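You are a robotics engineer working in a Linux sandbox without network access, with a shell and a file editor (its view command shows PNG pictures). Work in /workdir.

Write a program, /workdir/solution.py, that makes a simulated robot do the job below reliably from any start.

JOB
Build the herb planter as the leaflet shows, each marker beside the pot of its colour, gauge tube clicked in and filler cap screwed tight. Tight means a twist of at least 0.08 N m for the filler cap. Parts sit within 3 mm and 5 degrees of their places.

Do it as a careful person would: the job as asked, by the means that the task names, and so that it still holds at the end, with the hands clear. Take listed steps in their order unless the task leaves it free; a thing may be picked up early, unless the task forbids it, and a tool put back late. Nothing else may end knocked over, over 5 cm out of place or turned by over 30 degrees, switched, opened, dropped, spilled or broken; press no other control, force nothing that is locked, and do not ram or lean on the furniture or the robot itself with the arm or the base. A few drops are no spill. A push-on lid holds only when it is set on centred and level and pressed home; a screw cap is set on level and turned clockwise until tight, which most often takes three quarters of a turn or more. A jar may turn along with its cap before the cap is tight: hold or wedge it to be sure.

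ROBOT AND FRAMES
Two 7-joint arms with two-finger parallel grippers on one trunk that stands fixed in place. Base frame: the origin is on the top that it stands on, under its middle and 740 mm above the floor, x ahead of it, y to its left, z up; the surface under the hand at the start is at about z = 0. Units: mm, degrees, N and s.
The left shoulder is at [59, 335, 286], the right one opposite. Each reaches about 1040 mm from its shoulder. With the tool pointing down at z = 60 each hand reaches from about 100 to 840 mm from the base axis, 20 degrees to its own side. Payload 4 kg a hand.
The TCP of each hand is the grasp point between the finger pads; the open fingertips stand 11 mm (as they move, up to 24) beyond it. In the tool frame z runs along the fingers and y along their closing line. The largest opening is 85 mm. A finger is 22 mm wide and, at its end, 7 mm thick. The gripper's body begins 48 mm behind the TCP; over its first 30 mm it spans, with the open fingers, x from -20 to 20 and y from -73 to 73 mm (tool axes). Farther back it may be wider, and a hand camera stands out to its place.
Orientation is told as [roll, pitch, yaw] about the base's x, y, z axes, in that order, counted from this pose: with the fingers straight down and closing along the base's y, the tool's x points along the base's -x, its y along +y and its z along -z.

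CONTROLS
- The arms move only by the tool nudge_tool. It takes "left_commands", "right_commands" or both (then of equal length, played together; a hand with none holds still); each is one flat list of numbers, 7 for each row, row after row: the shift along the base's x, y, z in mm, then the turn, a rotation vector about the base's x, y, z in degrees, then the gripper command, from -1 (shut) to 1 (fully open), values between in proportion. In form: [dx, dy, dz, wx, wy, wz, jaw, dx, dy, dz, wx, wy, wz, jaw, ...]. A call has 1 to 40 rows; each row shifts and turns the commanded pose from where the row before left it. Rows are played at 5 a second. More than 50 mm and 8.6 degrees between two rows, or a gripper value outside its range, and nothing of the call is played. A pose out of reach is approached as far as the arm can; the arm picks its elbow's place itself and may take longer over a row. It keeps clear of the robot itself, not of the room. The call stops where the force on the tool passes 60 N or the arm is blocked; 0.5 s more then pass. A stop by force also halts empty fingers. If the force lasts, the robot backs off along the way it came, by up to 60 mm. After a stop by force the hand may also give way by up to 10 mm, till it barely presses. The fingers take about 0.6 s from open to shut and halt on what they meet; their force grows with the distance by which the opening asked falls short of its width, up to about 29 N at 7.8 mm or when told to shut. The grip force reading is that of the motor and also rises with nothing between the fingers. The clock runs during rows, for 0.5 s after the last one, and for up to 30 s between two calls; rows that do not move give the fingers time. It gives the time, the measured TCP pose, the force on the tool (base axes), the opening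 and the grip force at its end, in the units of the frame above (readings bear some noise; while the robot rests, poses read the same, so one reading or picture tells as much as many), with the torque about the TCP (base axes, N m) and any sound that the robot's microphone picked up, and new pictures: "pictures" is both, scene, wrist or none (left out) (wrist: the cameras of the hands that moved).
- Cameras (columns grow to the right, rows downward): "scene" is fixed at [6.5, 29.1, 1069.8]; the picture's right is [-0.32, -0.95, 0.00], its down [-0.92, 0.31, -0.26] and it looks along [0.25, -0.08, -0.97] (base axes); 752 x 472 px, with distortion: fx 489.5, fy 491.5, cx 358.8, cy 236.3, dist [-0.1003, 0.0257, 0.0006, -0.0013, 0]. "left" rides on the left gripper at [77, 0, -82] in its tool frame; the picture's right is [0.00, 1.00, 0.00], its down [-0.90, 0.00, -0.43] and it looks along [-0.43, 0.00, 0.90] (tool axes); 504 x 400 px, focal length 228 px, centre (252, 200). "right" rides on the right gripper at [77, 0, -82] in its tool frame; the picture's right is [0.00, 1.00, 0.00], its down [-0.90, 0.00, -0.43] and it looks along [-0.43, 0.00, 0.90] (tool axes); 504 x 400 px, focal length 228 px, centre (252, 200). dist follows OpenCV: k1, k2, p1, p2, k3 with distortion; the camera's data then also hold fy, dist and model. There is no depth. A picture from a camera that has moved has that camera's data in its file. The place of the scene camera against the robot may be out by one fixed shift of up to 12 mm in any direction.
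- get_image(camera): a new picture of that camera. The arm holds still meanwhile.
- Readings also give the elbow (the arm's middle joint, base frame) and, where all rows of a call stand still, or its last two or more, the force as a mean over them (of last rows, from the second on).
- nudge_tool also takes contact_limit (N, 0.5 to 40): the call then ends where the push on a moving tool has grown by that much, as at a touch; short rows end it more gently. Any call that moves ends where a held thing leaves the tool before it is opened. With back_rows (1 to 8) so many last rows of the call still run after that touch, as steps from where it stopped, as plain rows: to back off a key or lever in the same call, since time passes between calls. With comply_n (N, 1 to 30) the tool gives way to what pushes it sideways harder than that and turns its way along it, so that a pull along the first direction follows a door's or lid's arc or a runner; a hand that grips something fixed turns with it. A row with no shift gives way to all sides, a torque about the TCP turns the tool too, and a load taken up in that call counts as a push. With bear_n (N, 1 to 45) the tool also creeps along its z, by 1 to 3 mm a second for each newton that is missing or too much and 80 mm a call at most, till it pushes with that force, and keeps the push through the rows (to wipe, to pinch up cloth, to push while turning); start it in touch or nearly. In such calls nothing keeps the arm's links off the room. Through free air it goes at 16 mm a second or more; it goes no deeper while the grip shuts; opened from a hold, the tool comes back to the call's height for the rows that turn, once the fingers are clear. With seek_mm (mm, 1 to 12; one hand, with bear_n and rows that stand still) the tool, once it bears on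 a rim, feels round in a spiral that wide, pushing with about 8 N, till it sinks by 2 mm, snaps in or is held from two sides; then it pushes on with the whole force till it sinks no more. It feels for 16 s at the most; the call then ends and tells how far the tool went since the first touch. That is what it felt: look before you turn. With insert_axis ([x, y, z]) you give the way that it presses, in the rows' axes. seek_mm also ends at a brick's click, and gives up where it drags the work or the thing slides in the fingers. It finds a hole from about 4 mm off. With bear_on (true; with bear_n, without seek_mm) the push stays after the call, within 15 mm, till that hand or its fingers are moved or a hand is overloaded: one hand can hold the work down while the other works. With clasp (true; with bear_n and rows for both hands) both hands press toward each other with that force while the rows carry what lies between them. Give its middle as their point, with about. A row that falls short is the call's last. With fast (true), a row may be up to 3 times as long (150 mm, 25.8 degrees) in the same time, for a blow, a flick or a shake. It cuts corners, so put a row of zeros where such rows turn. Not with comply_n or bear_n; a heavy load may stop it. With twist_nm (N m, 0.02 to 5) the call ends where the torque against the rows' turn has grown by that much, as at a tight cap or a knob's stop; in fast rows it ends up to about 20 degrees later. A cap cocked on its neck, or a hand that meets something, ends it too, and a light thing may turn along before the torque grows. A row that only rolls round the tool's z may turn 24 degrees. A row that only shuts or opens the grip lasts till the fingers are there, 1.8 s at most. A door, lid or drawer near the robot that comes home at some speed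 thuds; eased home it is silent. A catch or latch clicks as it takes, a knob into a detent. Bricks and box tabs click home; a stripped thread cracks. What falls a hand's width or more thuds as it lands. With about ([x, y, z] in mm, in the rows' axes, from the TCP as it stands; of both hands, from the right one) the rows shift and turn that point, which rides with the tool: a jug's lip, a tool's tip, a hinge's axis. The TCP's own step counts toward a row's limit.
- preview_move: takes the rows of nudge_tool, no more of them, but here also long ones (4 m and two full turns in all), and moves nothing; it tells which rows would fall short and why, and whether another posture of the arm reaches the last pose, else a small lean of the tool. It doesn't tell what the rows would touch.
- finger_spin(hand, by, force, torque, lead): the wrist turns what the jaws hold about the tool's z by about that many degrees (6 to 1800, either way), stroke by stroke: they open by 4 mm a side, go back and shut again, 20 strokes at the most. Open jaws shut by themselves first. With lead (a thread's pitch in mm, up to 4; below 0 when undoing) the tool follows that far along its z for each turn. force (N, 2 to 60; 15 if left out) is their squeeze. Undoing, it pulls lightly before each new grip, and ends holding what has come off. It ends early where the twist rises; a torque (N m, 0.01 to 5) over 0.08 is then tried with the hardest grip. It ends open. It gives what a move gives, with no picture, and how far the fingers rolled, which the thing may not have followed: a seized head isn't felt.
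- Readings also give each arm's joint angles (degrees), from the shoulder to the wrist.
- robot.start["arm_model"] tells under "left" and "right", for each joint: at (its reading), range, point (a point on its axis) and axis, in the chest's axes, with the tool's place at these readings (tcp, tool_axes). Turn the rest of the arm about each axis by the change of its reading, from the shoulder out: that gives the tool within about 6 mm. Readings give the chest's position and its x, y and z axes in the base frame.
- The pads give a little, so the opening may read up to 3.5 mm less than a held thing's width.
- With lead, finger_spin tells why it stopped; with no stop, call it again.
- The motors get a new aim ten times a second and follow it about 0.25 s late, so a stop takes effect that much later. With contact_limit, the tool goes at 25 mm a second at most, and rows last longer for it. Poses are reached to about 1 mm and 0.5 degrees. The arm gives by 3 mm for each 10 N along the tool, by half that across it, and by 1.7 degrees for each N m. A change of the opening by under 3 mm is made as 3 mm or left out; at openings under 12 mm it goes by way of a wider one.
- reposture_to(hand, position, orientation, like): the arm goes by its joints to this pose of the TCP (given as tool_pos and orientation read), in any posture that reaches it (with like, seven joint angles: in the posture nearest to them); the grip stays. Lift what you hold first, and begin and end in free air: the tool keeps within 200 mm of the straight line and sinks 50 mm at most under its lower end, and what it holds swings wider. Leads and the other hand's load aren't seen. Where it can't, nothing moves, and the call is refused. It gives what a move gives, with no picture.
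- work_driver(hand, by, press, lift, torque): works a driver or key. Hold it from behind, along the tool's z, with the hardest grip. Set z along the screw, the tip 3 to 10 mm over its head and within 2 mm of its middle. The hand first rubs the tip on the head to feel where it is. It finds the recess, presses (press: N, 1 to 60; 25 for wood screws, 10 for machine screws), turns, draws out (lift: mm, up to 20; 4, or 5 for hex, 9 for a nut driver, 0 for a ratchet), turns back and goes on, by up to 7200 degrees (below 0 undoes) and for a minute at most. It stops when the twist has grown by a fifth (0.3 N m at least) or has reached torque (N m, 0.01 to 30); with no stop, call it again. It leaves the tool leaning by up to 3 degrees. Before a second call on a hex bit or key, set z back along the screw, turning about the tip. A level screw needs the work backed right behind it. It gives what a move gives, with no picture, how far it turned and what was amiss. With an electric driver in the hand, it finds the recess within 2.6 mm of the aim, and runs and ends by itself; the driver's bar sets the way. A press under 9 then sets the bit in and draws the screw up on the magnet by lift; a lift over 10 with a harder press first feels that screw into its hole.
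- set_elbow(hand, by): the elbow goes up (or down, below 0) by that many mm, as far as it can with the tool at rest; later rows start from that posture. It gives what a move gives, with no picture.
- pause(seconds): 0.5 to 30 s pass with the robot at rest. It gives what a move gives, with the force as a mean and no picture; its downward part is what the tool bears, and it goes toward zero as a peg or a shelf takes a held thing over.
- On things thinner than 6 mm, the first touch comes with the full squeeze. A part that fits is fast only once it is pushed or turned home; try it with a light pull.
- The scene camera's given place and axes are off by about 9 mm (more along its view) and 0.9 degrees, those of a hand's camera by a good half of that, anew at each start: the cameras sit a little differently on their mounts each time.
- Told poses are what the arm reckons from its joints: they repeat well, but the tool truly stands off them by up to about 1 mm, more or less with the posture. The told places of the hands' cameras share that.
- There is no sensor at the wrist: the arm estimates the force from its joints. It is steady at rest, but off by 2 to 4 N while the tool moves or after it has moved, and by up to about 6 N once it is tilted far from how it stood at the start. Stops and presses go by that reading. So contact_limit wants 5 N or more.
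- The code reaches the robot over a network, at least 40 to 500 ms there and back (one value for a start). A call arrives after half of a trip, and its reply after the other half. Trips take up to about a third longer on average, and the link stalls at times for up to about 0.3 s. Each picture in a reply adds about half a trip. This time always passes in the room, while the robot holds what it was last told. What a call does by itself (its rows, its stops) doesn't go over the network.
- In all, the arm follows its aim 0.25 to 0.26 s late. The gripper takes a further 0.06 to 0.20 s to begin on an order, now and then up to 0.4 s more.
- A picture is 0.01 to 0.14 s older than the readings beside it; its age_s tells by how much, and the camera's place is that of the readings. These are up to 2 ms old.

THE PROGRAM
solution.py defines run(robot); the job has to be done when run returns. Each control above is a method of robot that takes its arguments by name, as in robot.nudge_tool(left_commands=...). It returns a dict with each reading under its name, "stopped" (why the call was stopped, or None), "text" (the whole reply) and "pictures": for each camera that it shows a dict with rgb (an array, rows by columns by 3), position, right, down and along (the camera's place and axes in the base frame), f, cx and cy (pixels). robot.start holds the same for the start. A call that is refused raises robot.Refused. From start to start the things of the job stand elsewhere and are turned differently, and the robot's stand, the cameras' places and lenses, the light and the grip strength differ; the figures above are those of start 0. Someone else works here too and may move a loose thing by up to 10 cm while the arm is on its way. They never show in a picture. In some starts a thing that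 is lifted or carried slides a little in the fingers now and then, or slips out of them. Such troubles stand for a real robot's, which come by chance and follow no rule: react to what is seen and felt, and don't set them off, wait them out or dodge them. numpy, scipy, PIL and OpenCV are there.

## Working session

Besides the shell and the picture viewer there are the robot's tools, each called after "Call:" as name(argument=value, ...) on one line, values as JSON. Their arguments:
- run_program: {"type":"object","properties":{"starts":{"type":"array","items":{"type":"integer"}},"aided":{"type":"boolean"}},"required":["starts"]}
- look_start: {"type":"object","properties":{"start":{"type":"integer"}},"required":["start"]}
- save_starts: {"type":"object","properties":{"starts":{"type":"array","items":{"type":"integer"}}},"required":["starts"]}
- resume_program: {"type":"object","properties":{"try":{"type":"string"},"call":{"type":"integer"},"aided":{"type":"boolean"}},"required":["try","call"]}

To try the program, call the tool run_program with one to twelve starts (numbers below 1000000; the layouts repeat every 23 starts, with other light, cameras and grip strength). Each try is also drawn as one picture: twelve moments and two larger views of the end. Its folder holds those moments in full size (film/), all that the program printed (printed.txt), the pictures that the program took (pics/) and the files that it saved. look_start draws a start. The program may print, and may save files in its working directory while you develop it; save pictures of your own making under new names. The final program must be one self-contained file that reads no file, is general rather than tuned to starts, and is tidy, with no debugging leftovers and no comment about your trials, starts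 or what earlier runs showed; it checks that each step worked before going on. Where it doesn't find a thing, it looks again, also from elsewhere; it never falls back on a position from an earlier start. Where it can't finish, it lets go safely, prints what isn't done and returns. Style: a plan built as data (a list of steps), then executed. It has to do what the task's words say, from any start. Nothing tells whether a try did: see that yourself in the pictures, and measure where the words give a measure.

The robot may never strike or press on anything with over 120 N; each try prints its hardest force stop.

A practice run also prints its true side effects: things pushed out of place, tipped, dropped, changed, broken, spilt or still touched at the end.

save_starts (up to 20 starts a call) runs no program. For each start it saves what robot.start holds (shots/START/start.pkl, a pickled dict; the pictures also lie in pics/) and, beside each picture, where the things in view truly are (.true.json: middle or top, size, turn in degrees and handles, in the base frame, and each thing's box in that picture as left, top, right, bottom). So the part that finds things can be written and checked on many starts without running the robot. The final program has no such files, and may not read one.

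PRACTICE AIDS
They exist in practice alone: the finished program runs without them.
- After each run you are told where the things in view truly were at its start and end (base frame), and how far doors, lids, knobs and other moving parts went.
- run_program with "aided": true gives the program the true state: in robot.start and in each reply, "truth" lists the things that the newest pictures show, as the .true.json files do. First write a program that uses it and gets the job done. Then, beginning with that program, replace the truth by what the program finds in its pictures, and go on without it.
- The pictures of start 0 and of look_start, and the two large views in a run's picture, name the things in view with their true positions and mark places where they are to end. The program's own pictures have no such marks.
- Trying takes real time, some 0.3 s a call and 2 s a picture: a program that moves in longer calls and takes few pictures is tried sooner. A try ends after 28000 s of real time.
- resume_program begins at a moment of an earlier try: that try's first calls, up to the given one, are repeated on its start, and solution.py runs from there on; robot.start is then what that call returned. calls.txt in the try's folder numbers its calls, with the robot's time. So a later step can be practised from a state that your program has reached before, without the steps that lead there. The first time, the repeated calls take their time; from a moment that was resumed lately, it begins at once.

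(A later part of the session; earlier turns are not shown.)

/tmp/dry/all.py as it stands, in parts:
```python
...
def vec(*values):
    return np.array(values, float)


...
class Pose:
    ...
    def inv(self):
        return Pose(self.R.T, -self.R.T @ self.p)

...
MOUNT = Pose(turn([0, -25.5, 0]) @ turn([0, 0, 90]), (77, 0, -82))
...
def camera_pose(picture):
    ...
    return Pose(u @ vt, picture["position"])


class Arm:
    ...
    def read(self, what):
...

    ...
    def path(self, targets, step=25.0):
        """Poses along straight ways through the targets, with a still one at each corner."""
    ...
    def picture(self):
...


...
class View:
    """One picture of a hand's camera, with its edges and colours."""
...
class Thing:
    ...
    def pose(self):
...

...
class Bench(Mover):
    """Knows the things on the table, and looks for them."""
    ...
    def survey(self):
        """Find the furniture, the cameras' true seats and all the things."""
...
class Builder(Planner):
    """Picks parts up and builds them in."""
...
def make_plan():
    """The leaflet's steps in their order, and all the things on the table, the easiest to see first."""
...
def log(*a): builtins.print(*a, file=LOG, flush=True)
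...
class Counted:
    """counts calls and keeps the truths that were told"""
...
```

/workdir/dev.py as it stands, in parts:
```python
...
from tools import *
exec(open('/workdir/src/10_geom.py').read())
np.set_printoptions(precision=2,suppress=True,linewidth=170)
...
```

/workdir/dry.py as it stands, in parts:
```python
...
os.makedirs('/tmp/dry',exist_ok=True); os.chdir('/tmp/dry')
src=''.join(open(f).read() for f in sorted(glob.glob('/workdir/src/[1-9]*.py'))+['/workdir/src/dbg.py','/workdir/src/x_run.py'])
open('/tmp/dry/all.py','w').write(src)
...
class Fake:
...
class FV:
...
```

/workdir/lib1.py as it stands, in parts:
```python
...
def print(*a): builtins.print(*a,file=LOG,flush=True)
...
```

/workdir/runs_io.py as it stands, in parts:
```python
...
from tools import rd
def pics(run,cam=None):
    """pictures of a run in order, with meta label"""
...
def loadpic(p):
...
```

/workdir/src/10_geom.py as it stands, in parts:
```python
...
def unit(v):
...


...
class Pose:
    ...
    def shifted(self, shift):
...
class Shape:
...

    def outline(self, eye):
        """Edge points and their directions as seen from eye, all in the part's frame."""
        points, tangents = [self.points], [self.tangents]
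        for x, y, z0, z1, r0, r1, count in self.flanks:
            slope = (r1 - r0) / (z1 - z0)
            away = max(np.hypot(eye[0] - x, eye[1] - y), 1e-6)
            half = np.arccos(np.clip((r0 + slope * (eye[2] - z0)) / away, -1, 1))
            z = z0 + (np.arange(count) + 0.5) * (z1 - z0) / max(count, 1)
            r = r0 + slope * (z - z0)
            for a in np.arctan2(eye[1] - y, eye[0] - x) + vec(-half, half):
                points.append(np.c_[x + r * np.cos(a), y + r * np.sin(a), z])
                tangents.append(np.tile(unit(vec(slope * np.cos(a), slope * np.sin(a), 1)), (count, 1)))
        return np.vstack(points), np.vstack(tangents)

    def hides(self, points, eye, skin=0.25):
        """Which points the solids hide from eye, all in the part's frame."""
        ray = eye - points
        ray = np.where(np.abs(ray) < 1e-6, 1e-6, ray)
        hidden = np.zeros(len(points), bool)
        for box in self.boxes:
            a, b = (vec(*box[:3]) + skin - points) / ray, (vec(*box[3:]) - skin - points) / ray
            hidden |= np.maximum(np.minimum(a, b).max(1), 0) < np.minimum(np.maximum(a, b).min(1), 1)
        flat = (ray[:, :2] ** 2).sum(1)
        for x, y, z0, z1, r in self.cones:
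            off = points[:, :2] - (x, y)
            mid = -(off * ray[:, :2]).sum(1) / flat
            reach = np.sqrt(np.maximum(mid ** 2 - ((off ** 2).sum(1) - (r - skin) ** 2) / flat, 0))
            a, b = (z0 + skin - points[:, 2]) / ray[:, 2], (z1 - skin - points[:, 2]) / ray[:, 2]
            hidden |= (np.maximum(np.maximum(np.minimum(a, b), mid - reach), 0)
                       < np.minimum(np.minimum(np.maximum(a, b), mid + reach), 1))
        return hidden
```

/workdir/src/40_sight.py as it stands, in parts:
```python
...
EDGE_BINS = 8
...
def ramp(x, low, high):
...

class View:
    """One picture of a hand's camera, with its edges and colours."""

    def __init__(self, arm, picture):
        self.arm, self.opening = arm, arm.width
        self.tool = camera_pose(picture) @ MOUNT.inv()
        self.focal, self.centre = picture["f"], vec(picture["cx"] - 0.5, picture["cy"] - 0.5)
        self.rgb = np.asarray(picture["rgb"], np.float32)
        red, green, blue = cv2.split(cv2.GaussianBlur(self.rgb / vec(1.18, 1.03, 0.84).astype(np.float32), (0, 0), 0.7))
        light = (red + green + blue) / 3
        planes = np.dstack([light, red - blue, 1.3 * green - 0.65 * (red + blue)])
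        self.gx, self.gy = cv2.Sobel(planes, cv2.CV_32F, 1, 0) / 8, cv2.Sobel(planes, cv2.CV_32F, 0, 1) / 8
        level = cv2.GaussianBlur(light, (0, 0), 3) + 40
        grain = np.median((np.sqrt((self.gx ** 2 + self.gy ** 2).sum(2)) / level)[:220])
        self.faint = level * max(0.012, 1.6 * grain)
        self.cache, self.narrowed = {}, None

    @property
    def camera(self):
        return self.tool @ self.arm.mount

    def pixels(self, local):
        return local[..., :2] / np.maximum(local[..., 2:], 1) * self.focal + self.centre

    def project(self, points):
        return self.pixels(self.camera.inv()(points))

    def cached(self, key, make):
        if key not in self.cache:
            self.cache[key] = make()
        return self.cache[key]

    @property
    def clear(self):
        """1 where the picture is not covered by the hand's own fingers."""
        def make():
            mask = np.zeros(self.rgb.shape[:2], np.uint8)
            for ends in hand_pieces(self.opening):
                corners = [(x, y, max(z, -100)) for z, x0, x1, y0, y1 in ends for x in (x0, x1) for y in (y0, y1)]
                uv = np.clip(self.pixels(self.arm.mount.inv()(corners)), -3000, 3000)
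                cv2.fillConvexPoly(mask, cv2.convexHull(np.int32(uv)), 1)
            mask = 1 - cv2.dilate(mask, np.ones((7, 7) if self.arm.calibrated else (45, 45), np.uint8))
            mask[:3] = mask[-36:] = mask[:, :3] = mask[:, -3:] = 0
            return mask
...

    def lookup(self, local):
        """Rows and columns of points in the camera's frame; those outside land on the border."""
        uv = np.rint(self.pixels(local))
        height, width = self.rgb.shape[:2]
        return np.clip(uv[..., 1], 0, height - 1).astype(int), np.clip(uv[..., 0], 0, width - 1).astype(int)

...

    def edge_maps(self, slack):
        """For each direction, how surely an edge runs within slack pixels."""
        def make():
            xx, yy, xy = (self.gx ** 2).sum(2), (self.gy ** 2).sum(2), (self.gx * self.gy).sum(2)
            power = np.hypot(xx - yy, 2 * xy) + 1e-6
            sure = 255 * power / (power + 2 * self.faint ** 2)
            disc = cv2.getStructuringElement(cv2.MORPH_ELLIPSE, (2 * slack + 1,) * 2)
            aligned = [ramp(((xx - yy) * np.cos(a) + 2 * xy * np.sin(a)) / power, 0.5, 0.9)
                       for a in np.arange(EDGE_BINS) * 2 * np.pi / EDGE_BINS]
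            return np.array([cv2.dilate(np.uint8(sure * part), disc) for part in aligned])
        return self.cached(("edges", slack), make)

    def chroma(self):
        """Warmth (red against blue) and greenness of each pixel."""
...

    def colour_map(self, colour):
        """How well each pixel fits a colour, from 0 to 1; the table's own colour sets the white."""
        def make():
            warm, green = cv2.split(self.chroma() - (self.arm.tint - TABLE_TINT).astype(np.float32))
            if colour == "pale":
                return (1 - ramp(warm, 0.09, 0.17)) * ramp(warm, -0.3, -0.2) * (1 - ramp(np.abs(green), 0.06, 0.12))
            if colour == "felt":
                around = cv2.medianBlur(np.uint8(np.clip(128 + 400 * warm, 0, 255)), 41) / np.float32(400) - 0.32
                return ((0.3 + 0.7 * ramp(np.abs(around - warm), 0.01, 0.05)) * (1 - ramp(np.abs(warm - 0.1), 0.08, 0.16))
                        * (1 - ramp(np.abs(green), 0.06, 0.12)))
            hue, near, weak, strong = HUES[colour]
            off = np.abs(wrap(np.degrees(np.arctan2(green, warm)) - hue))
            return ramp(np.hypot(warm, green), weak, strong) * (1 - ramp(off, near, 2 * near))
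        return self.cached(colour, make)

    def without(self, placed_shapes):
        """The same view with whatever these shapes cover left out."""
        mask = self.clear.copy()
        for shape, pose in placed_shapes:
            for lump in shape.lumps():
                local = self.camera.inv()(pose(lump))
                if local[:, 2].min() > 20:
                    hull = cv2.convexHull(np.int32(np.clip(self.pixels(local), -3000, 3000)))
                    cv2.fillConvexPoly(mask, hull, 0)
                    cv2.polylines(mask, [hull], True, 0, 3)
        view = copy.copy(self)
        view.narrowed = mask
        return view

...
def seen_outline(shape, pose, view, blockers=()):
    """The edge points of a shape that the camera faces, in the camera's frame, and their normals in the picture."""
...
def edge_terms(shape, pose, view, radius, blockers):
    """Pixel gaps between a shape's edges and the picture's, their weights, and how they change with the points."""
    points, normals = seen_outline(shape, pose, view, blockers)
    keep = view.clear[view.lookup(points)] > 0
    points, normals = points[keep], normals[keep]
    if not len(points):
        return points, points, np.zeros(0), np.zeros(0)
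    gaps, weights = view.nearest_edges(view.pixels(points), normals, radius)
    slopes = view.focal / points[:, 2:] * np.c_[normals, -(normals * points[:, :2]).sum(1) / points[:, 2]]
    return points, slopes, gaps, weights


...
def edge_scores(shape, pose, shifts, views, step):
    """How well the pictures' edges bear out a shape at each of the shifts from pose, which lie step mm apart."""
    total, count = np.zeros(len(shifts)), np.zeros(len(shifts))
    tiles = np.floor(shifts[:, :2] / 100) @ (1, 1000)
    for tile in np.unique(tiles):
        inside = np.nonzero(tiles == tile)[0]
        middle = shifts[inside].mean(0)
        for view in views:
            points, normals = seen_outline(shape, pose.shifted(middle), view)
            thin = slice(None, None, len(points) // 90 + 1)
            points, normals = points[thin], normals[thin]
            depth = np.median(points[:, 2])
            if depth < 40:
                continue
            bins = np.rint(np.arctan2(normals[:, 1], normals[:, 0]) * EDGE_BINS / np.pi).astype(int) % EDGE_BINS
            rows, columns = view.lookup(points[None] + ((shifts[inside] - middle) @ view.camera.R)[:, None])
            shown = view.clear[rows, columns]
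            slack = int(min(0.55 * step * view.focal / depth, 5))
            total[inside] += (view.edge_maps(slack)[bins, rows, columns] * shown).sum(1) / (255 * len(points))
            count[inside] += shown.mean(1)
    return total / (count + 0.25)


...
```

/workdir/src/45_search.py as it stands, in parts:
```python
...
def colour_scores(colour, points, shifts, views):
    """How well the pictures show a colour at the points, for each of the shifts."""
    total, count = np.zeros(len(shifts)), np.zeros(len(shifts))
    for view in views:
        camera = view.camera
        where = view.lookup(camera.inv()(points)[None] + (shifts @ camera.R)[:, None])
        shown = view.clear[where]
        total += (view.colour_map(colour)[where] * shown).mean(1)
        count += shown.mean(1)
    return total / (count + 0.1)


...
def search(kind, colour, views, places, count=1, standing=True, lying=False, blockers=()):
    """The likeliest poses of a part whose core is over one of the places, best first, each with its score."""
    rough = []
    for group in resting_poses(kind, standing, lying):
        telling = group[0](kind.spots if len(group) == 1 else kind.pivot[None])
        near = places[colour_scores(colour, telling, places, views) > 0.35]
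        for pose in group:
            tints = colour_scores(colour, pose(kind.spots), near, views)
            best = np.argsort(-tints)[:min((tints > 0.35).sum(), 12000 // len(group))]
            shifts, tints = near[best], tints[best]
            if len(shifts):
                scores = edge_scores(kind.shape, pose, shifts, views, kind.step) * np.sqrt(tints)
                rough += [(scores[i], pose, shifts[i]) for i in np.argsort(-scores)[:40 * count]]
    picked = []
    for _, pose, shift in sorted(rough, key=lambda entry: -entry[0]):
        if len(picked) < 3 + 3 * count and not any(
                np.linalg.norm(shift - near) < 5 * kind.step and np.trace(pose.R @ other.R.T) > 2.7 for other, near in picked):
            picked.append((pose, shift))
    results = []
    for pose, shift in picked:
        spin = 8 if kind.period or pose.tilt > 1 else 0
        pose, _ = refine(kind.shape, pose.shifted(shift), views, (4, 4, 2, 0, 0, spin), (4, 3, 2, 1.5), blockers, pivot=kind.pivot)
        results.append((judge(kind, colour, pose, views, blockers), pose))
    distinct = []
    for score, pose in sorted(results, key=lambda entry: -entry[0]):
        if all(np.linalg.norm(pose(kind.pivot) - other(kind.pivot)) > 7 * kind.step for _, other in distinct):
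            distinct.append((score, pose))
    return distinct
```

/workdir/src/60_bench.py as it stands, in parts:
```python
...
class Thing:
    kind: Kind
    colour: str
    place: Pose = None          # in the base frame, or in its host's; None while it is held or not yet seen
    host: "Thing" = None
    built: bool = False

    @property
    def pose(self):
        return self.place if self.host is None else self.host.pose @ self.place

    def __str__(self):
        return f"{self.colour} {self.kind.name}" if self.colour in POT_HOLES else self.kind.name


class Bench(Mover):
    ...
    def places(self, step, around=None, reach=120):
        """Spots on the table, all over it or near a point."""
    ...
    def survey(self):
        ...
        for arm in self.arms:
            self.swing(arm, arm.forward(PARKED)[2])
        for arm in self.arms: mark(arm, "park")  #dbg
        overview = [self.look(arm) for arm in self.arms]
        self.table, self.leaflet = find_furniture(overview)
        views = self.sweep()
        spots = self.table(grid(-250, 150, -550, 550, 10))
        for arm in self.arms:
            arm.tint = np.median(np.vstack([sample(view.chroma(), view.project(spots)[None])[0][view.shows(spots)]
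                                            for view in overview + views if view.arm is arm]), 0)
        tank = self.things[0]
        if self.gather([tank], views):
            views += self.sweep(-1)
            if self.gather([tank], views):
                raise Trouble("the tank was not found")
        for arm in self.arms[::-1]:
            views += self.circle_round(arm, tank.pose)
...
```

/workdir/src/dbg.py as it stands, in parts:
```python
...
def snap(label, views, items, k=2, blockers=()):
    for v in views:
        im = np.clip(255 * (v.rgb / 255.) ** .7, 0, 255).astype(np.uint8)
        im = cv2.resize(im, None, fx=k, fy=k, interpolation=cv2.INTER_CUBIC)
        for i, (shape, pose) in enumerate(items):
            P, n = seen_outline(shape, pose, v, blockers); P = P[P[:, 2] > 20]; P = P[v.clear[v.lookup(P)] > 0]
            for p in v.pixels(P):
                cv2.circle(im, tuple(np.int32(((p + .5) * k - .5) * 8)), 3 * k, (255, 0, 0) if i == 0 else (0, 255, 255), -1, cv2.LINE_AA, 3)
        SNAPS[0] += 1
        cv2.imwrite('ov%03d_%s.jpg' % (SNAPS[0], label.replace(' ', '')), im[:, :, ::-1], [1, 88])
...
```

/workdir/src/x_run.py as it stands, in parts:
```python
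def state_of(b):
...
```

Call:
run_program(starts=[1,2,3,4,5,6,7,8,9,10,11], aided=true)

```text
start 1: the simulator could not run this start; take another

start 2: the program ran to its end; ended at 127 s after 49 calls; force stops 0; side effects: none; picture: runs/015_start2/film.png
truly, at the start (base frame, mm): planter tank middle [225.0, -218.0, 30.0], turned 97.0 degrees; planter deck middle [183.0, -527.0, 16.0], turned 96.0 degrees; wick middle [373.0, -431.0, 23.0], turned 52.0 degrees; green herb pot middle [353.0, -31.0, 36.0], turned -114.0 degrees; clear dome middle [103.0, 98.0, 29.0], turned -88.0 degrees; green marker middle [453.0, 125.0, 28.0], turned 31.0 degrees; wick middle [491.0, -243.0, 23.0], turned -113.0 degrees; purple herb pot middle [244.0, 106.0, 36.0], turned 78.0 degrees; clear dome middle [260.0, 295.0, 29.0], turned 170.0 degrees; purple marker middle [613.0, 126.0, 28.0], turned 17.0 degrees; wick middle [331.0, -498.0, 23.0], turned 98.0 degrees; yellow herb pot middle [180.0, -5.0, 36.0], turned 70.0 degrees; clear dome middle [454.0, -54.0, 29.0], turned 95.0 degrees; yellow marker middle [513.0, -42.0, 28.0], turned -82.0 degrees; wick middle [356.0, -151.0, 23.0], turned 6.0 degrees; orange herb pot middle [350.0, 63.0, 36.0], turned -123.0 degrees
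truly, at the end (base frame, mm): planter tank middle [225.0, -218.0, 30.0], turned 97.0 degrees; planter deck middle [183.0, -527.0, 16.0], turned 96.0 degrees; wick middle [373.0, -431.0, 23.0], turned 52.0 degrees; green herb pot middle [353.0, -31.0, 36.0], turned -114.0 degrees; clear dome middle [103.0, 98.0, 29.0], turned -88.0 degrees; green marker middle [453.0, 125.0, 28.0], turned 31.0 degrees; wick middle [491.0, -243.0, 23.0], turned -113.0 degrees; purple herb pot middle [244.0, 106.0, 36.0], turned 78.0 degrees; clear dome middle [260.0, 295.0, 29.0], turned 170.0 degrees; purple marker middle [613.0, 126.0, 28.0], turned 17.0 degrees; wick middle [331.0, -498.0, 23.0], turned 98.0 degrees; yellow herb pot middle [180.0, -5.0, 36.0], turned 70.0 degrees; clear dome middle [454.0, -54.0, 29.0], turned 95.0 degrees; yellow marker middle [513.0, -42.0, 28.0], turned -82.0 degrees; wick middle [356.0, -151.0, 23.0], turned 6.0 degrees; orange herb pot middle [350.0, 63.0, 36.0], turned -123.0 degrees

start 3: the simulator could not run this start; take another

start 4: the program ran to its end; ended at 146 s after 51 calls; force stops 0; side effects: none; picture: runs/015_start4/film.png
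truly, at the start (base frame, mm): planter tank middle [286.0, -201.0, 30.0], turned -97.0 degrees; planter deck middle [250.0, -532.0, 16.0], turned -118.0 degrees; wick middle [456.0, -60.0, 23.0], turned 132.0 degrees; green herb pot middle [397.0, -12.0, 36.0], turned -90.0 degrees; clear dome middle [132.0, 145.0, 29.0], turned -130.0 degrees; green marker middle [560.0, 88.0, 28.0], turned -126.0 degrees; wick middle [440.0, -107.0, 23.0], turned 106.0 degrees; purple herb pot middle [153.0, 55.0, 36.0], turned -152.0 degrees; clear dome middle [201.0, 247.0, 29.0], turned 56.0 degrees; purple marker middle [538.0, 157.0, 28.0], turned -133.0 degrees; wick middle [437.0, -341.0, 23.0], turned -38.0 degrees; yellow herb pot middle [289.0, -11.0, 36.0], turned -78.0 degrees; clear dome middle [308.0, 213.0, 29.0], turned -39.0 degrees; yellow marker middle [517.0, 14.0, 10.0], turned -78.0 degrees; wick middle [546.0, -469.0, 23.0], turned -132.0 degrees; orange herb pot middle [297.0, 78.0, 36.0], turned -77.0 degrees
truly, at the end (base frame, mm): planter tank middle [286.0, -201.0, 30.0], turned -97.0 degrees; planter deck middle [250.0, -532.0, 16.0], turned -118.0 degrees; wick middle [456.0, -60.0, 23.0], turned 132.0 degrees; green herb pot middle [397.0, -12.0, 36.0], turned -90.0 degrees; clear dome middle [132.0, 145.0, 29.0], turned -130.0 degrees; green marker middle [560.0, 88.0, 28.0], turned -126.0 degrees; wick middle [440.0, -107.0, 23.0], turned 106.0 degrees; purple herb pot middle [153.0, 55.0, 36.0], turned -152.0 degrees; clear dome middle [201.0, 247.0, 29.0], turned 56.0 degrees; purple marker middle [538.0, 157.0, 28.0], turned -133.0 degrees; wick middle [437.0, -341.0, 23.0], turned -38.0 degrees; yellow herb pot middle [289.0, -11.0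, 36.0], turned -78.0 degrees; clear dome middle [308.0, 213.0, 29.0], turned -39.0 degrees; yellow marker middle [517.0, 14.0, 10.0], turned -78.0 degrees; wick middle [546.0, -469.0, 23.0], turned -132.0 degrees; orange herb pot middle [297.0, 78.0, 36.0], turned -77.0 degrees

start 5: the program ran to its end; ended at 153 s after 57 calls; force stops 0; side effects: none; picture: runs/015_start5/film.png
truly, at the start (base frame, mm): planter tank middle [262.0, -190.0, 30.0], turned -107.0 degrees; planter deck middle [262.0, -545.0, 16.0], turned -108.0 degrees; wick middle [551.0, -435.0, 23.0], turned -152.0 degrees; green herb pot middle [363.0, 43.0, 36.0], turned -26.0 degrees; clear dome middle [71.0, 140.0, 29.0], turned 18.0 degrees; green marker middle [475.0, 135.0, 33.0], turned -90.0 degrees; wick middle [333.0, -352.0, 23.0], turned 29.0 degrees; purple herb pot middle [201.0, 119.0, 36.0], turned -59.0 degrees; clear dome middle [280.0, 320.0, 29.0], turned 110.0 degrees; purple marker middle [543.0, 120.0, 28.0], turned 136.0 degrees; wick middle [506.0, -331.0, 23.0], turned 101.0 degrees; yellow herb pot middle [131.0, -1.0, 36.0], turned 167.0 degrees; clear dome middle [364.0, 267.0, 29.0], turned 172.0 degrees; yellow marker middle [447.0, 24.0, 28.0], turned -1.0 degrees; wick middle [441.0, -608.0, 23.0], turned 92.0 degrees; orange herb pot middle [288.0, 189.0, 36.0], turned 89.0 degrees
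truly, at the end (base frame, mm): planter tank middle [262.0, -190.0, 30.0], turned -107.0 degrees; planter deck middle [262.0, -545.0, 16.0], turned -108.0 degrees; wick middle [551.0, -435.0, 23.0], turned -152.0 degrees; green herb pot middle [363.0, 43.0, 36.0], turned -26.0 degrees; clear dome middle [71.0, 140.0, 29.0], turned 18.0 degrees; green marker middle [475.0, 135.0, 33.0], turned -90.0 degrees; wick middle [333.0, -352.0, 23.0], turned 29.0 degrees; purple herb pot middle [201.0, 119.0, 36.0], turned -59.0 degrees; clear dome middle [280.0, 320.0, 29.0], turned 110.0 degrees; purple marker middle [543.0, 120.0, 28.0], turned 136.0 degrees; wick middle [506.0, -331.0, 23.0], turned 101.0 degrees; yellow herb pot middle [131.0, -1.0, 36.0], turned 167.0 degrees; clear dome middle [364.0, 267.0, 29.0], turned 172.0 degrees; yellow marker middle [447.0, 24.0, 28.0], turned -1.0 degrees; wick middle [441.0, -608.0, 23.0], turned 92.0 degrees; orange herb pot middle [288.0, 189.0, 36.0], turned 89.0 degrees

start 6: the simulator could not run this start; take another

start 7: the program ran to its end; ended at 164 s after 57 calls; force stops 0; side effects: none; picture: runs/015_start7/film.png
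truly, at the start (base frame, mm): planter tank middle [286.0, -195.0, 30.0], turned -93.0 degrees; planter deck middle [200.0, -535.0, 16.0], turned 93.0 degrees; wick middle [453.0, -324.0, 23.0], turned 72.0 degrees; green herb pot middle [339.0, -15.0, 36.0], turned 179.0 degrees; clear dome middle [263.0, 347.0, 29.0], turned -67.0 degrees; green marker middle [492.0, 44.0, 28.0], turned -32.0 degrees; wick middle [258.0, -374.0, 23.0], turned -94.0 degrees; purple herb pot middle [252.0, 13.0, 36.0], turned -98.0 degrees; clear dome middle [109.0, 144.0, 29.0], turned -56.0 degrees; purple marker middle [341.0, 86.0, 28.0], turned 82.0 degrees; wick middle [379.0, -352.0, 23.0], turned 67.0 degrees; yellow herb pot middle [87.0, -78.0, 36.0], turned -69.0 degrees; clear dome middle [227.0, 193.0, 29.0], turned 88.0 degrees; yellow marker middle [421.0, -101.0, 28.0], turned -89.0 degrees; wick middle [581.0, -479.0, 23.0], turned -102.0 degrees; orange herb pot middle [262.0, 113.0, 36.0], turned -96.0 degrees
truly, at the end (base frame, mm): planter tank middle [286.0, -195.0, 30.0], turned -93.0 degrees; planter deck middle [200.0, -535.0, 16.0], turned 93.0 degrees; wick middle [453.0, -324.0, 23.0], turned 72.0 degrees; green herb pot middle [339.0, -15.0, 36.0], turned 179.0 degrees; clear dome middle [263.0, 347.0, 29.0], turned -67.0 degrees; green marker middle [492.0, 44.0, 28.0], turned -32.0 degrees; wick middle [258.0, -374.0, 23.0], turned -94.0 degrees; purple herb pot middle [252.0, 13.0, 36.0], turned -98.0 degrees; clear dome middle [109.0, 144.0, 29.0], turned -56.0 degrees; purple marker middle [341.0, 86.0, 28.0], turned 82.0 degrees; wick middle [379.0, -352.0, 23.0], turned 67.0 degrees; yellow herb pot middle [87.0, -78.0, 36.0], turned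 -69.0 degrees; clear dome middle [227.0, 193.0, 29.0], turned 88.0 degrees; yellow marker middle [421.0, -101.0, 28.0], turned -89.0 degrees; wick middle [581.0, -479.0, 23.0], turned -102.0 degrees; orange herb pot middle [262.0, 113.0, 36.0], turned -96.0 degrees

start 8: the program ran to its end; ended at 147 s after 57 calls; force stops 0; side effects: none; picture: runs/015_start8/film.png
truly, at the start (base frame, mm): planter tank middle [263.0, -176.0, 30.0], turned 179.0 degrees; planter deck middle [232.0, -475.0, 16.0], turned 82.0 degrees; wick middle [412.0, -530.0, 23.0], turned 124.0 degrees; green herb pot middle [362.0, -21.0, 36.0], turned 134.0 degrees; clear dome middle [345.0, 205.0, 29.0], turned -86.0 degrees; green marker middle [543.0, 59.0, 28.0], turned 142.0 degrees; wick middle [335.0, -302.0, 23.0], turned -128.0 degrees; purple herb pot middle [129.0, 5.0, 36.0], turned 26.0 degrees; clear dome middle [59.0, 236.0, 29.0], turned 65.0 degrees; purple marker middle [511.0, 284.0, 28.0], turned -24.0 degrees; wick middle [514.0, -555.0, 23.0], turned -23.0 degrees; yellow herb pot middle [223.0, 15.0, 36.0], turned -108.0 degrees; clear dome middle [154.0, 188.0, 29.0], turned 9.0 degrees; yellow marker middle [419.0, 70.0, 28.0], turned 5.0 degrees; wick middle [395.0, -369.0, 23.0], turned 61.0 degrees; orange herb pot middle [261.0, 115.0, 36.0], turned -131.0 degrees
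truly, at the end (base frame, mm): planter tank middle [263.0, -176.0, 30.0], turned 179.0 degrees; planter deck middle [232.0, -475.0, 16.0], turned 82.0 degrees; wick middle [412.0, -530.0, 23.0], turned 124.0 degrees; green herb pot middle [362.0, -21.0, 36.0], turned 134.0 degrees; clear dome middle [345.0, 205.0, 29.0], turned -86.0 degrees; green marker middle [543.0, 59.0, 28.0], turned 142.0 degrees; wick middle [335.0, -302.0, 23.0], turned -128.0 degrees; purple herb pot middle [129.0, 5.0, 36.0], turned 26.0 degrees; clear dome middle [59.0, 236.0, 29.0], turned 65.0 degrees; purple marker middle [511.0, 284.0, 28.0], turned -24.0 degrees; wick middle [514.0, -555.0, 23.0], turned -23.0 degrees; yellow herb pot middle [223.0, 15.0, 36.0], turned -108.0 degrees; clear dome middle [154.0, 188.0, 29.0], turned 9.0 degrees; yellow marker middle [419.0, 70.0, 28.0], turned 5.0 degrees; wick middle [395.0, -369.0, 23.0], turned 61.0 degrees; orange herb pot middle [261.0, 115.0, 36.0], turned -131.0 degrees

start 9: the simulator could not run this start; take another

start 10: the simulator could not run this start; take another

start 11: the simulator could not run this start; take another
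```

```bash
cd /workdir; for d in runs/015_*; do echo $d $(tail -1 $d/log.txt | cut -c1-100); done
```

```text
runs/015_start1 gather tank 0.70 [ 264.5 -223. -0. ] -30 0 | 0.46 [ 212.3 -193.1 -0.2] 150 0
runs/015_start10 seat left [-3.3 0.1 0.7 0.3 0.5 0.4] [0.3 0. ]
runs/015_start11 gather dome 0.56 [189.1 293.7 0.5] 0 0 | 0.55 [484.5 329.9 1.3] -0 0 | 0.49 [ 80.4 136.1 0.
runs/015_start2 SURVEYED 49 127.3 cpu 112 real 875
runs/015_start3 seat left [-1.6 6.4 -2.3 -0.2 0.1 -0.5] [0.3 0.1]
runs/015_start4 SURVEYED 51 144.9 cpu 128 real 989
runs/015_start5 SURVEYED 57 153.1 cpu 123 real 1001
runs/015_start6 gather tank 0.71 [ 302.9 -179.5 -0. ] 171 0 | 0.45 [ 361.5 -188.1 0.1] -8 0
runs/015_start7 SURVEYED 57 163.1 cpu 127 real 980
runs/015_start8 SURVEYED 57 146.5 cpu 125 real 999
runs/015_start9 seat left [-1.2 3.8 -2.8 0.1 0.1 0.2] [0.4 0. ]
```

```bash
cd /workdir; dmesg 2>/dev/null | tail -5; cat /sys/fs/cgroup/memory.events /sys/fs/cgroup/memory.peak /sys/fs/cgroup/memory.max 2>/dev/null; free -m; ls runs/015_start1 runs/015_start2 | head -50; cat runs/015_start1/printed.txt | tail -3; cat off.py | head -50
```

```text
               total        used        free      shared  buff/cache   available
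Mem:            3984         364        3628          13         210        3620
Swap:              0           0           0
runs/015_start1:
log.txt
meta.jsonl
pics
printed.txt
solution.py

runs/015_start2:
calls.txt
film
film.png
log.txt
meta.jsonl
ov001_survey.jpg
ov002_survey.jpg
ov003_survey.jpg
ov004_survey.jpg
ov005_survey.jpg
ov006_survey.jpg
ov007_survey.jpg
ov008_survey.jpg
ov009_survey.jpg
ov010_survey.jpg
ov011_survey.jpg
ov012_survey.jpg
ov013_survey.jpg
ov014_survey.jpg
ov015_survey.jpg
ov016_survey.jpg
pics
printed.txt
solution.py
state00.pkl
# offline access to the program's modules
from tools import *
from runs_io import *
import glob,os,sys,time
for _f in sorted(glob.glob('/workdir/src/[1-8]*.py')): exec(compile(open(_f).read(),_f,'exec'))
np.set_printoptions(precision=2,suppress=True,linewidth=190)
class FakeArm:
    def __init__(s,name,corr=None):
        s.name=name; s.mount=MOUNT; s.calibrated=False; s.width=85.; s.tint=None
        if corr is not None: s.mount=MOUNT@Pose(turn(corr[3:]),corr[:3]); s.calibrated=True
def mkview(arm,p,width=None):
    if 'rgb' not in p: loadpic(p)
    arm.width=width if width is not None else (p.get('meta') or {}).get('width',85.)
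    v=View(arm,p); v.p=p; return v
def seat(arm):
    d=MOUNT.inv()@arm.mount; return np.r_[d.p,rotvec_of(d.R)]
def show(v,items,k=2,gamma=.7,crop=None,mask=False,blockers=()):
    im=np.clip(255*(v.rgb/255.)**gamma,0,255).astype(np.uint8)
    if mask: im=im.copy(); im[cv2.morphologyEx(v.clear,cv2.MORPH_GRADIENT,np.ones((2,2),np.uint8))>0]=(0,255,0)
    im=up(im,k); alluv=[]
    for shape,pose in items:
        P,n=seen_outline(shape,pose,v,blockers); uv=v.pixels(P[P[:,2]>20]); alluv.append(uv)
        for p in uv:
            if abs(p).max()<2000: cv2.circle(im,tuple(np.int32(((p+.5)*k-.5)*8)),6 if k<3 else 8,(255,0,0),-1,cv2.LINE_AA,3)
    if crop:
        uv=np.vstack(alluv); c=(uv.min(0)+uv.max(0))/2
        im=cv2.getRectSubPix(im,(int(crop*k),int(crop*k)),tuple(((c+.5)*k).astype(float)))
    return im
def LP(run,n): return pickle.load(open(f'/workdir/runs/{run}/{n}.pkl','rb'))
def truth_of(run):
    f=f'/workdir/runs/{run}/truth.json'
    return json.load(open(f)) if os.path.exists(f) else truth(int(run.split('start')[1]))
def calibrated(run):
    tk=[t for t in truth_of(run) if t['name']=='planter tank'][0]
    T0=upright(*tk['centre'][:2],0,tk['yaw']); out=[]; arms={}
    for h in ('right','left'):
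        a=arms[h]=FakeArm(h); vs=[mkview(a,p,85.) for p in pics(run,h) if p['label']]
        cv=[v for v in vs if v.p['label']=='calib']
        cv=[v for v in vs if v.p['label'] in ('calib','survey')]
        a.T=calibrate(a,TANK.shape,T0,cv); a.calibrated=True; a.T=calibrate(a,TANK.shape,a.T,cv); out+=vs
        g=grid(100,480,-400,300,10); a.tint=np.median(np.vstack([sample(v.chroma(),v.project(g)[None])[0][v.shows(g)] for v in vs if v.p['label']!='calib']),0)
    return arms,out
```

```bash
cd /workdir; for s in 2 4 5 7 8; do echo == $s; grep -E "gather (gauge|filler|float|yellow marker|green marker|purple marker|orange marker)" runs/015_start$s/log.txt | cut -c1-130; done
```

```text
== 2
   gather filler cap 0.83 [ 463.2 -173.     0.7] -0 0
   gather float rack 0.82 [ 478.9 -511.2   -0.4] 87 0 | 0.57 [ 475.2 -577.1   -0.6] 87 0
   gather float 0.77 [ 475.5 -570.8    3.2] 0 0
   gather gauge tube 0.61 [ 380.  -243.6   16.3] 93 95 | 0.25 [ 393.8 -244.1   -1.5] -0 0
   gather green marker 0.71 [454.  124.9   0. ] 31 0
   gather purple marker 0.75 [613.5 125.7   0.4] 18 0
   gather yellow marker 0.73 [513.8 -42.4  -1. ] 97 0
   gather orange marker 0.75 [535.8  55.4  -0.2] 28 0
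== 4
   gather filler cap 0.85 [ 476.9 -183.6    0.4] 0 0
   gather float rack 0.83 [ 442.6 -526.6    0.3] 97 0 | 0.62 [ 449.3 -579.9    0.4] 97 0
   gather float 0.70 [ 450.1 -586.     4.2] 0 0
   gather gauge tube 0.59 [ 427.4 -302.5   16. ] 145 95 | 0.30 [ 562.8 -395.    16.7] 84 95
   gather green marker 0.66 [559.4  88.9   0.3] 53 0
   gather purple marker 0.71 [537.  157.3   0.3] 46 0
   gather yellow marker 0.45 [557.7 -12.5  11.8] -156 94
   gather orange marker 0.68 [619.9 142.6   0.7] 50 0
== 5
   gather filler cap 0.80 [424.3 -96.8  -0.1] 0 0
   gather float rack 0.80 [ 435.1 -473.4    1. ] 83 0 | 0.58 [ 427.4 -538.7    0.9] 83 0
   gather float 0.67 [ 428.3 -533.1    4.4] 0 0 | 0.17 [ 434.7 -553.6    2.5] 0 0
   gather gauge tube 0.57 [ 468.4 -249.5   16.4] 155 95 | 0.31 [576.5  21.7   0.7] -0 0
   gather green marker 0.61 [474.9 133.6   5.1] 91 0
   gather purple marker 0.68 [541.3 119.4   0.7] 136 0
   gather yellow marker 0.71 [446.7  22.6   0.7] -0 0
   gather orange marker 0.72 [388.8 197.    0.9] 23 0
== 7
   gather filler cap 0.83 [ 488.2 -133.6    0.6] -0 0
   gather float rack 0.70 [ 411.2 -517.8    0.9] 97 0 | 0.50 [ 421.3 -596.7    0.9] 97 0
   gather float 0.67 [ 418.9 -577.5    4.5] 0 0
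   gather gauge tube 0.53 [ 429.6 -199.8   16.2] 75 95 | 0.29 [ 638.8 -383.9   16.2] -93 95
   gather green marker 0.61 [493.5  43.    0.3] 149 0
   gather purple marker 0.73 [341.5  85.6   0.5] 81 0
   gather yellow marker 0.75 [ 421.2 -101.7    0.6] 91 0 | 0.10 [ 409.1 -111.6    0.2] 171 0
   gather orange marker 0.63 [479.4 104.9   5.3] 81 0
== 8
   gather filler cap 0.79 [464.4 -94.1  -0.1] -0 0
   gather float rack 0.80 [ 459.4 -479.1    0. ] 90 0 | 0.55 [ 459.5 -548.1   -0.1] 90 0
   gather float 0.70 [ 459.1 -538.6    4.3] 0 0
   gather gauge tube 0.56 [ 461.8 -313.9   16.5] -119 95 | 0.36 [716.5   2.4  16.3] -87 95
   gather green marker 0.73 [541.5  58.4   0.8] 143 0 | 0.22 [540.3  56.7   4.6] 139 94
   gather purple marker 0.69 [509.4 282.5   0.6] 157 0
   gather yellow marker 0.73 [417.8  69.    0.5] 6 0
   gather orange marker 0.71 [549.5 151.1   0.5] 11 0
```

```bash
cd /workdir; cat runs_io.py; ls runs/015_start2/pics | head; head -3 runs/015_start2/meta.jsonl; cat runs/015_start2/pics/$(ls runs/015_start2/pics | grep json | head -4 | tail -1); head -12 runs/015_start2/calls.txt | cut -c1-200
```

```text
import json,glob,os,numpy as np
from tools import rd
def pics(run,cam=None):
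    """pictures of a run in order, with meta label"""
    d=f'/workdir/runs/{run}'
    meta=[json.loads(l) for l in open(d+'/meta.jsonl')] if os.path.exists(d+'/meta.jsonl') else []
    out=[]
    for f in sorted(glob.glob(d+'/pics/*.json'),key=lambda f:(int(os.path.basename(f).split('_')[0]),f)):
        if 'true' in f or 'scene' in f: continue
        p=json.load(open(f)); p['name']=os.path.basename(f)[:-5]; p['hand']=p['name'].split('_')[1]
        if cam and p['hand']!=cam: continue
        p['file']=f[:-5]+'.png'
        m=[m for m in meta if m['hand']==p['hand'] and np.abs(np.array(m['pos'])-p['position']).max()<0.06]
        p['label']=m[0]['label'] if m else None; p['meta']=m[0] if m else None
        out.append(p)
    return out
def loadpic(p):
    p['rgb']=rd(p['file']); return p
000_left.json
000_left.png
000_right.json
000_right.png
000_scene.json
000_scene.png
007_right.json
007_right.png
008_left.json
008_left.png
{"label": "park", "hand": "right", "pos": [468.5, -330.5, 699.8], "width": 85.2, "t": 9.6, "seat": [0.0, 0.0, 0.0, 0.0, 0.0, 0.0]}
{"label": "park", "hand": "left", "pos": [468.9, 329.6, 698.2], "width": 85.2, "t": 17.6, "seat": [0.0, 0.0, 0.0, 0.0, 0.0, 0.0]}
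{"label": "visit", "hand": "right", "pos": [421.8, -685.4, 329.5], "width": 85.2, "t": 22.1, "seat": [0.0, 0.0, 0.0, 0.0, 0.0, 0.0]}
{"position": [468.5, -330.5, 699.8], "right": [-0.0018, -1.0, -0.0005], "down": [-0.9953, 0.0017, 0.0975], "along": [-0.0975, 0.0006, -0.9953], "f": 228.1, "cx": 252.0, "cy": 200.0, "age_s": 0.027}1 1.0 s nudge_tool
2 1.9 s nudge_tool
3 9.6 s reposture_to
4 17.6 s reposture_to
5 17.6 s get_image
6 17.7 s get_image
7 22.1 s reposture_to
8 22.2 s get_image
9 24.5 s reposture_to
10 24.6 s get_image
11 27.0 s reposture_to
12 27.0 s get_image
```

```bash
cd /workdir; cat > resurvey.py <<'E'
"""python3 resurvey.py RUN: survey offline on the recorded pictures; writes runs/RUN/state00.pkl if missing"""
import resource
from runs_io import *
text=open('/workdir/dry.py').read()
exec(text.split("class FV:")[0])
def resurvey(run_):
    global LOG
    LOG=open('/tmp/dry/%s_survey.txt'%run_,'w')
    queue={h:[p for p in pics(run_,h) if p['label'] in ('park','visit')] for h in ('left','right')}
    def look(self,arm):
        return View(arm,loadpic(dict(queue[arm.name].pop(0))))
    Bench.look=look
    _visit=Bench.visit
    Bench.visit=lambda self,arm,*a,**k: _visit(self,arm,*a,**k) if queue[arm.name] else []
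    steps,things=make_plan(); b=Builder(Counted(Fake()),things); t0=time.process_time()
    b.survey(); Bench.visit=_visit
    print(run_,'cpu %.0f'%(time.process_time()-t0),'MB',resource.getrusage(0).ru_maxrss//1024,'missing',[str(t) for t in things if t.place is None])
    f='/workdir/runs/%s/state00.pkl'%run_
    if not os.path.exists(f): pickle.dump(state_of(b),open(f,'wb'))
    return b
if __name__=='__main__':
    for r in sys.argv[1:]: resurvey(r)
E
timeout 300 python3 resurvey.py 015_start2; cut -c1-150 /tmp/dry/015_start2_survey.txt | head -40
```

```text
015_start2 cpu 70 MB 634 missing []
   gather tank 0.45 [ 222.9 -219.6    2.9] 95 0 | 0.34 [ 195.3 -253.7    2.2] -172 0
  seat right [ 0.5  1.7  5.   0.2 -0.9  0. ] [0.3 0. ]
  seat left [-0.8  0.8  2.3  0.1  0.1  0.3] [0.3 0. ]
   gather tank 0.71 [ 225.1 -219.2    0.1] 97 0 | 0.43 [ 198.8 -252.3    0.2] -174 0
   gather deck 0.85 [ 182.9 -527.6    0.4] 95 0 | 0.50 [ 188.4 -587.6   -0. ] -85 0
   gather green pot 0.72 [352.6 -31.4  -0.3] -0 0
   gather purple pot 0.73 [243.9 106.8   0.6] -0 0
   gather yellow pot 0.68 [180.1  -5.9   0.2] 0 0
   gather orange pot 0.77 [350.3  62.1  -0.3] -0 0
   gather filler cap 0.83 [ 463.2 -173.     0.6] -0 0
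  seat right [ 0.4  1.8  5.1  0.3 -0.9  0. ]
  seat left [ 0.4 -0.   2.7  0.  -0.1 -0.2]
   gather float rack 0.82 [ 478.9 -511.2   -0.4] 87 0 | 0.57 [ 475.3 -577.1   -0.6] 87 0
   gather marker rack 0.80 [475.4 111.    1.6] 90 0 | 0.54 [475.5 158.    1.4] 90 0
   gather float 0.77 [ 475.5 -570.8    3.1] 0 0
   gather dome 0.62 [103.   97.9   0.5] 0 0 | 0.60 [260.5 295.1   0.1] 0 0 | 0.57 [566.6 182.8   0.4] 0 0 | 0.57 [454.2 -54.9   0.5] 0 0 | 0.35 [674.2
   gather gauge tube 0.61 [ 380.  -243.6   16.2] 93 95 | 0.25 [ 393.8 -244.1   -1.5] -0 0
   gather green marker 0.71 [454.  124.9   0. ] 31 0
   gather purple marker 0.74 [613.5 125.7   0.4] 18 0
   gather yellow marker 0.73 [513.8 -42.4  -1. ] 97 0
   gather orange marker 0.75 [535.8  55.4  -0.2] 28 0
   gather wick 0.72 [ 356.6 -151.7    1.4] 0 0 | 0.70 [ 491.6 -244.6    0.6] -0 0 | 0.69 [ 330.2 -498.2    1.1] -0 0 | 0.68 [ 372.9 -431.7    1.5] 0 0
```

```bash
cd /workdir; python3 - <<'E'
p='src/40_sight.py'; s=open(p).read()
a=s.index("class View:"); b=s.index("    @property\n    def camera(self):")
s=s[:a]+'''class View:
    """One picture of a hand's camera, with its edges and colours."""

    def __init__(self, arm, picture):
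        self.arm, self.opening = arm, arm.width
        self.tool = camera_pose(picture) @ MOUNT.inv()
        self.focal, self.centre = picture["f"], vec(picture["cx"] - 0.5, picture["cy"] - 0.5)
        self.rgb = np.asarray(picture["rgb"])  #dbg
        rgb = np.asarray(picture["rgb"], np.float32)
        red, green, blue = cv2.split(np.log(cv2.GaussianBlur(rgb, (0, 0), 0.8) + 6))
        self.chroma = np.dstack([red - blue, green - (red + blue) / 2])     # warmth and greenness

        red, green, blue = cv2.split(cv2.GaussianBlur(rgb / np.float32([1.18, 1.03, 0.84]), (0, 0), 0.7))
        light = (red + green + blue) / 3
        planes = np.dstack([light, red - blue, 1.3 * green - 0.65 * (red + blue)])
        self.gx, self.gy = cv2.Sobel(planes, cv2.CV_32F, 1, 0) / 8, cv2.Sobel(planes, cv2.CV_32F, 0, 1) / 8
        xx, yy, xy = (self.gx ** 2).sum(2), (self.gy ** 2).sum(2), (self.gx * self.gy).sum(2)
        level = cv2.GaussianBlur(light, (0, 0), 3) + 40
        self.faint = level * max(0.012, 1.6 * float(np.median((np.sqrt(xx + yy) / level)[:220])))
        power = np.hypot(xx - yy, 2 * xy) + 1e-6
        sure = 255 * power / (power + 2 * self.faint ** 2)
        self.edges = [np.uint8(sure * ramp(((xx - yy) * np.cos(a) + 2 * xy * np.sin(a)) / power, 0.5, 0.9))
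                      for a in np.float32(np.arange(EDGE_BINS) * 2 * np.pi / EDGE_BINS)]
        self.cache, self.narrowed = {}, None

'''+s[b:]
a=s.index("    def edge_maps(self, slack):"); b=s.index("    def colour_map(self, colour):")
s=s[:a]+'''    def edge_maps(self, slack):
        """For each direction, how surely an edge runs within slack pixels."""
        disc = cv2.getStructuringElement(cv2.MORPH_ELLIPSE, (2 * slack + 1,) * 2)
        return self.cached(slack, lambda: np.array([cv2.dilate(plane, disc) for plane in self.edges]))

'''+s[b:]
s=s.replace("self.chroma() -","self.chroma -").replace("np.zeros(self.rgb.shape[:2], np.uint8)","np.zeros(self.faint.shape, np.uint8)").replace("height, width = self.rgb.shape[:2]","height, width = self.faint.shape")
s=s.replace("view.narrowed = mask\n","view.cache, view.narrowed = {}, mask\n")
open(p,'w').write(s)
p='src/60_bench.py'; s=open(p).read(); s=s.replace("view.chroma()","view.chroma"); open(p,'w').write(s)
p='src/45_search.py'; s=open(p).read()
s=s.replace("""        near = places[colour_scores(colour, telling, places, views) > 0.35]
""","""        near = np.vstack([part[colour_scores(colour, telling, part, views) > 0.35]
                          for part in np.array_split(places, len(places) // 8000 + 1)])
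""")
open(p,'w').write(s)
E
cp /tmp/dry/015_start2_survey.txt /tmp/old_survey.txt; timeout 300 python3 -m cProfile -o /tmp/prof resurvey.py 015_start2; diff /tmp/old_survey.txt /tmp/dry/015_start2_survey.txt | cut -c1-150 | head; python3 -c "
import pstats; pstats.Stats('/tmp/prof').sort_stats('tottime').print_stats(12)" | tail -18 | cut -c1-150
```

```text
015_start2 cpu 76 MB 433 missing []
13c13
<    gather float rack 0.82 [ 478.9 -511.2   -0.4] 87 0 | 0.57 [ 475.3 -577.1   -0.6] 87 0
---
>    gather float rack 0.82 [ 478.9 -511.2   -0.4] 87 0 | 0.57 [ 475.2 -577.1   -0.6] 87 0
19c19
<    gather purple marker 0.74 [613.5 125.7   0.4] 18 0
---
>    gather purple marker 0.75 [613.5 125.7   0.4] 18 0
   Ordered by: internal time
   List reduced from 2598 to 12 due to restriction <12>

   ncalls  tottime  percall  cumtime  percall filename:lineno(function)
     1332    9.980    0.007   23.010    0.017 /tmp/dry/all.py:746(colour_scores)
    83906    9.527    0.000    9.527    0.000 /tmp/dry/all.py:526(pixels)
  1052030    9.381    0.000    9.381    0.000 {method 'reduce' of 'numpy.ufunc' objects}
    51669    7.064    0.000   13.891    0.000 /tmp/dry/all.py:173(hides)
    46293    4.523    0.000   15.284    0.000 /tmp/dry/all.py:159(outline)
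      681    4.286    0.006   38.885    0.057 /tmp/dry/all.py:671(edge_scores)
    46293    1.635    0.000   33.702    0.001 /tmp/dry/all.py:611(seen_outline)
     4464    1.393    0.000    1.393    0.000 {dilate}
```

```bash
cd /workdir; python3 - <<'E'
p='src/40_sight.py'; s=open(p).read()
a=s.index("    def lookup(self, local):"); b=s.index("    def edge_maps(self, slack):")
s=s[:a]+'''    def lookup(self, local, shifts=np.zeros((1, 3))):
        """Pixel numbers of points in the camera's frame, a row for each shift; those outside land on the border."""
        x, y, z = (np.float32(shifts[:, i, None]) + np.float32(local[:, i]) for i in range(3))
        scale = np.float32(self.focal) / np.maximum(z, 1)
        (height, width), (cx, cy) = self.faint.shape, np.float32(self.centre + 0.5)
        return np.int32(np.clip(y * scale + cy, 0, height - 1)) * width + np.int32(np.clip(x * scale + cx, 0, width - 1))

    def is_clear(self, local):
        return self.clear.take(self.lookup(local)[0]) > 0

    def shows(self, points):
        return self.is_clear(self.camera.inv()(points))

'''+s[b:]
s=s.replace("keep = view.clear[view.lookup(points)] > 0","keep = view.is_clear(points)")
s=s.replace("""            rows, columns = view.lookup(points[None] + ((shifts[inside] - middle) @ view.camera.R)[:, None])
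            shown = view.clear[rows, columns]
""","""            where = view.lookup(points, (shifts[inside] - middle) @ view.camera.R)
            shown = view.clear.take(where)
""").replace("(view.edge_maps(slack)[bins, rows, columns] * shown)","(view.edge_maps(slack).take(where + bins * view.faint.size) * shown)")
s=s.replace("""        for view in views:
            points, normals = seen_outline(shape, pose.shifted(middle), view)
""","""        for view in views:
            if np.abs(view.project(pose.p + middle) - view.centre).max() > 600:
                continue
            points, normals = seen_outline(shape, pose.shifted(middle), view)
""") if 0 else s
open(p,'w').write(s)
p='src/45_search.py'; s=open(p).read()
s=s.replace("""        where = view.lookup(camera.inv()(points)[None] + (shifts @ camera.R)[:, None])
        shown = view.clear[where]
        total += (view.colour_map(colour)[where] * shown).mean(1)""","""        where = view.lookup(camera.inv()(points), shifts @ camera.R)
        shown = view.clear.take(where)
        total += (view.colour_map(colour).take(where) * shown).mean(1)""")
open(p,'w').write(s)
p='src/dbg.py'; s=open(p).read(); s=s.replace("P[v.clear[v.lookup(P)] > 0]","P[v.is_clear(P)]"); open(p,'w').write(s)
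p='src/10_geom.py'; s=open(p).read()
a=s.index("    def outline(self, eye):"); b=s.index("    def hides(")
s=s[:a]+'''    def outline(self, eye):
        """Edge points and their directions as seen from eye, all in the part's frame."""
        flanks = np.reshape(self.flanks, (-1, 7))
        counts = flanks[:, 6].astype(int)
        x, y, z0, z1, r0, r1, count = np.repeat(flanks, counts, axis=0).T
        share = (np.arange(len(x)) - np.repeat(np.cumsum(counts) - counts, counts) + 0.5) / count
        slope, z, r = (r1 - r0) / (z1 - z0), z0 + share * (z1 - z0), r0 + share * (r1 - r0)
        half = np.arccos(np.clip((r0 + slope * (eye[2] - z0)) / np.maximum(np.hypot(eye[0] - x, eye[1] - y), 1e-6), -1, 1))
        points, tangents = [self.points], [self.tangents]
        for a in np.arctan2(eye[1] - y, eye[0] - x) + np.outer((-1, 1), half):
            points.append(np.column_stack([x + r * np.cos(a), y + r * np.sin(a), z]))
            tangents.append(unit(np.column_stack([slope * np.cos(a), slope * np.sin(a), np.ones_like(a)])))
        return np.vstack(points), np.vstack(tangents)

'''+s[b:]
open(p,'w').write(s)
E
timeout 300 python3 resurvey.py 015_start2; diff /tmp/old_survey.txt /tmp/dry/015_start2_survey.txt | cut -c1-150 | head
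```

```text
015_start2 cpu 41 MB 427 missing []
1c1
<    gather tank 0.45 [ 222.9 -219.6    2.9] 95 0 | 0.34 [ 195.3 -253.7    2.2] -172 0
---
>    gather tank 0.49 [ 219.  -220.     3.9] 98 0 | 0.29 [ 225.9 -279.4    3.9] -85 0
5c5
<    gather deck 0.85 [ 182.9 -527.6    0.4] 95 0 | 0.50 [ 188.4 -587.6   -0. ] -85 0
---
>    gather deck 0.85 [ 182.9 -527.6    0.4] 95 0 | 0.50 [ 188.4 -587.6   -0.1] -85 0
7,10c7,10
<    gather purple pot 0.73 [243.9 106.8   0.6] -0 0
```

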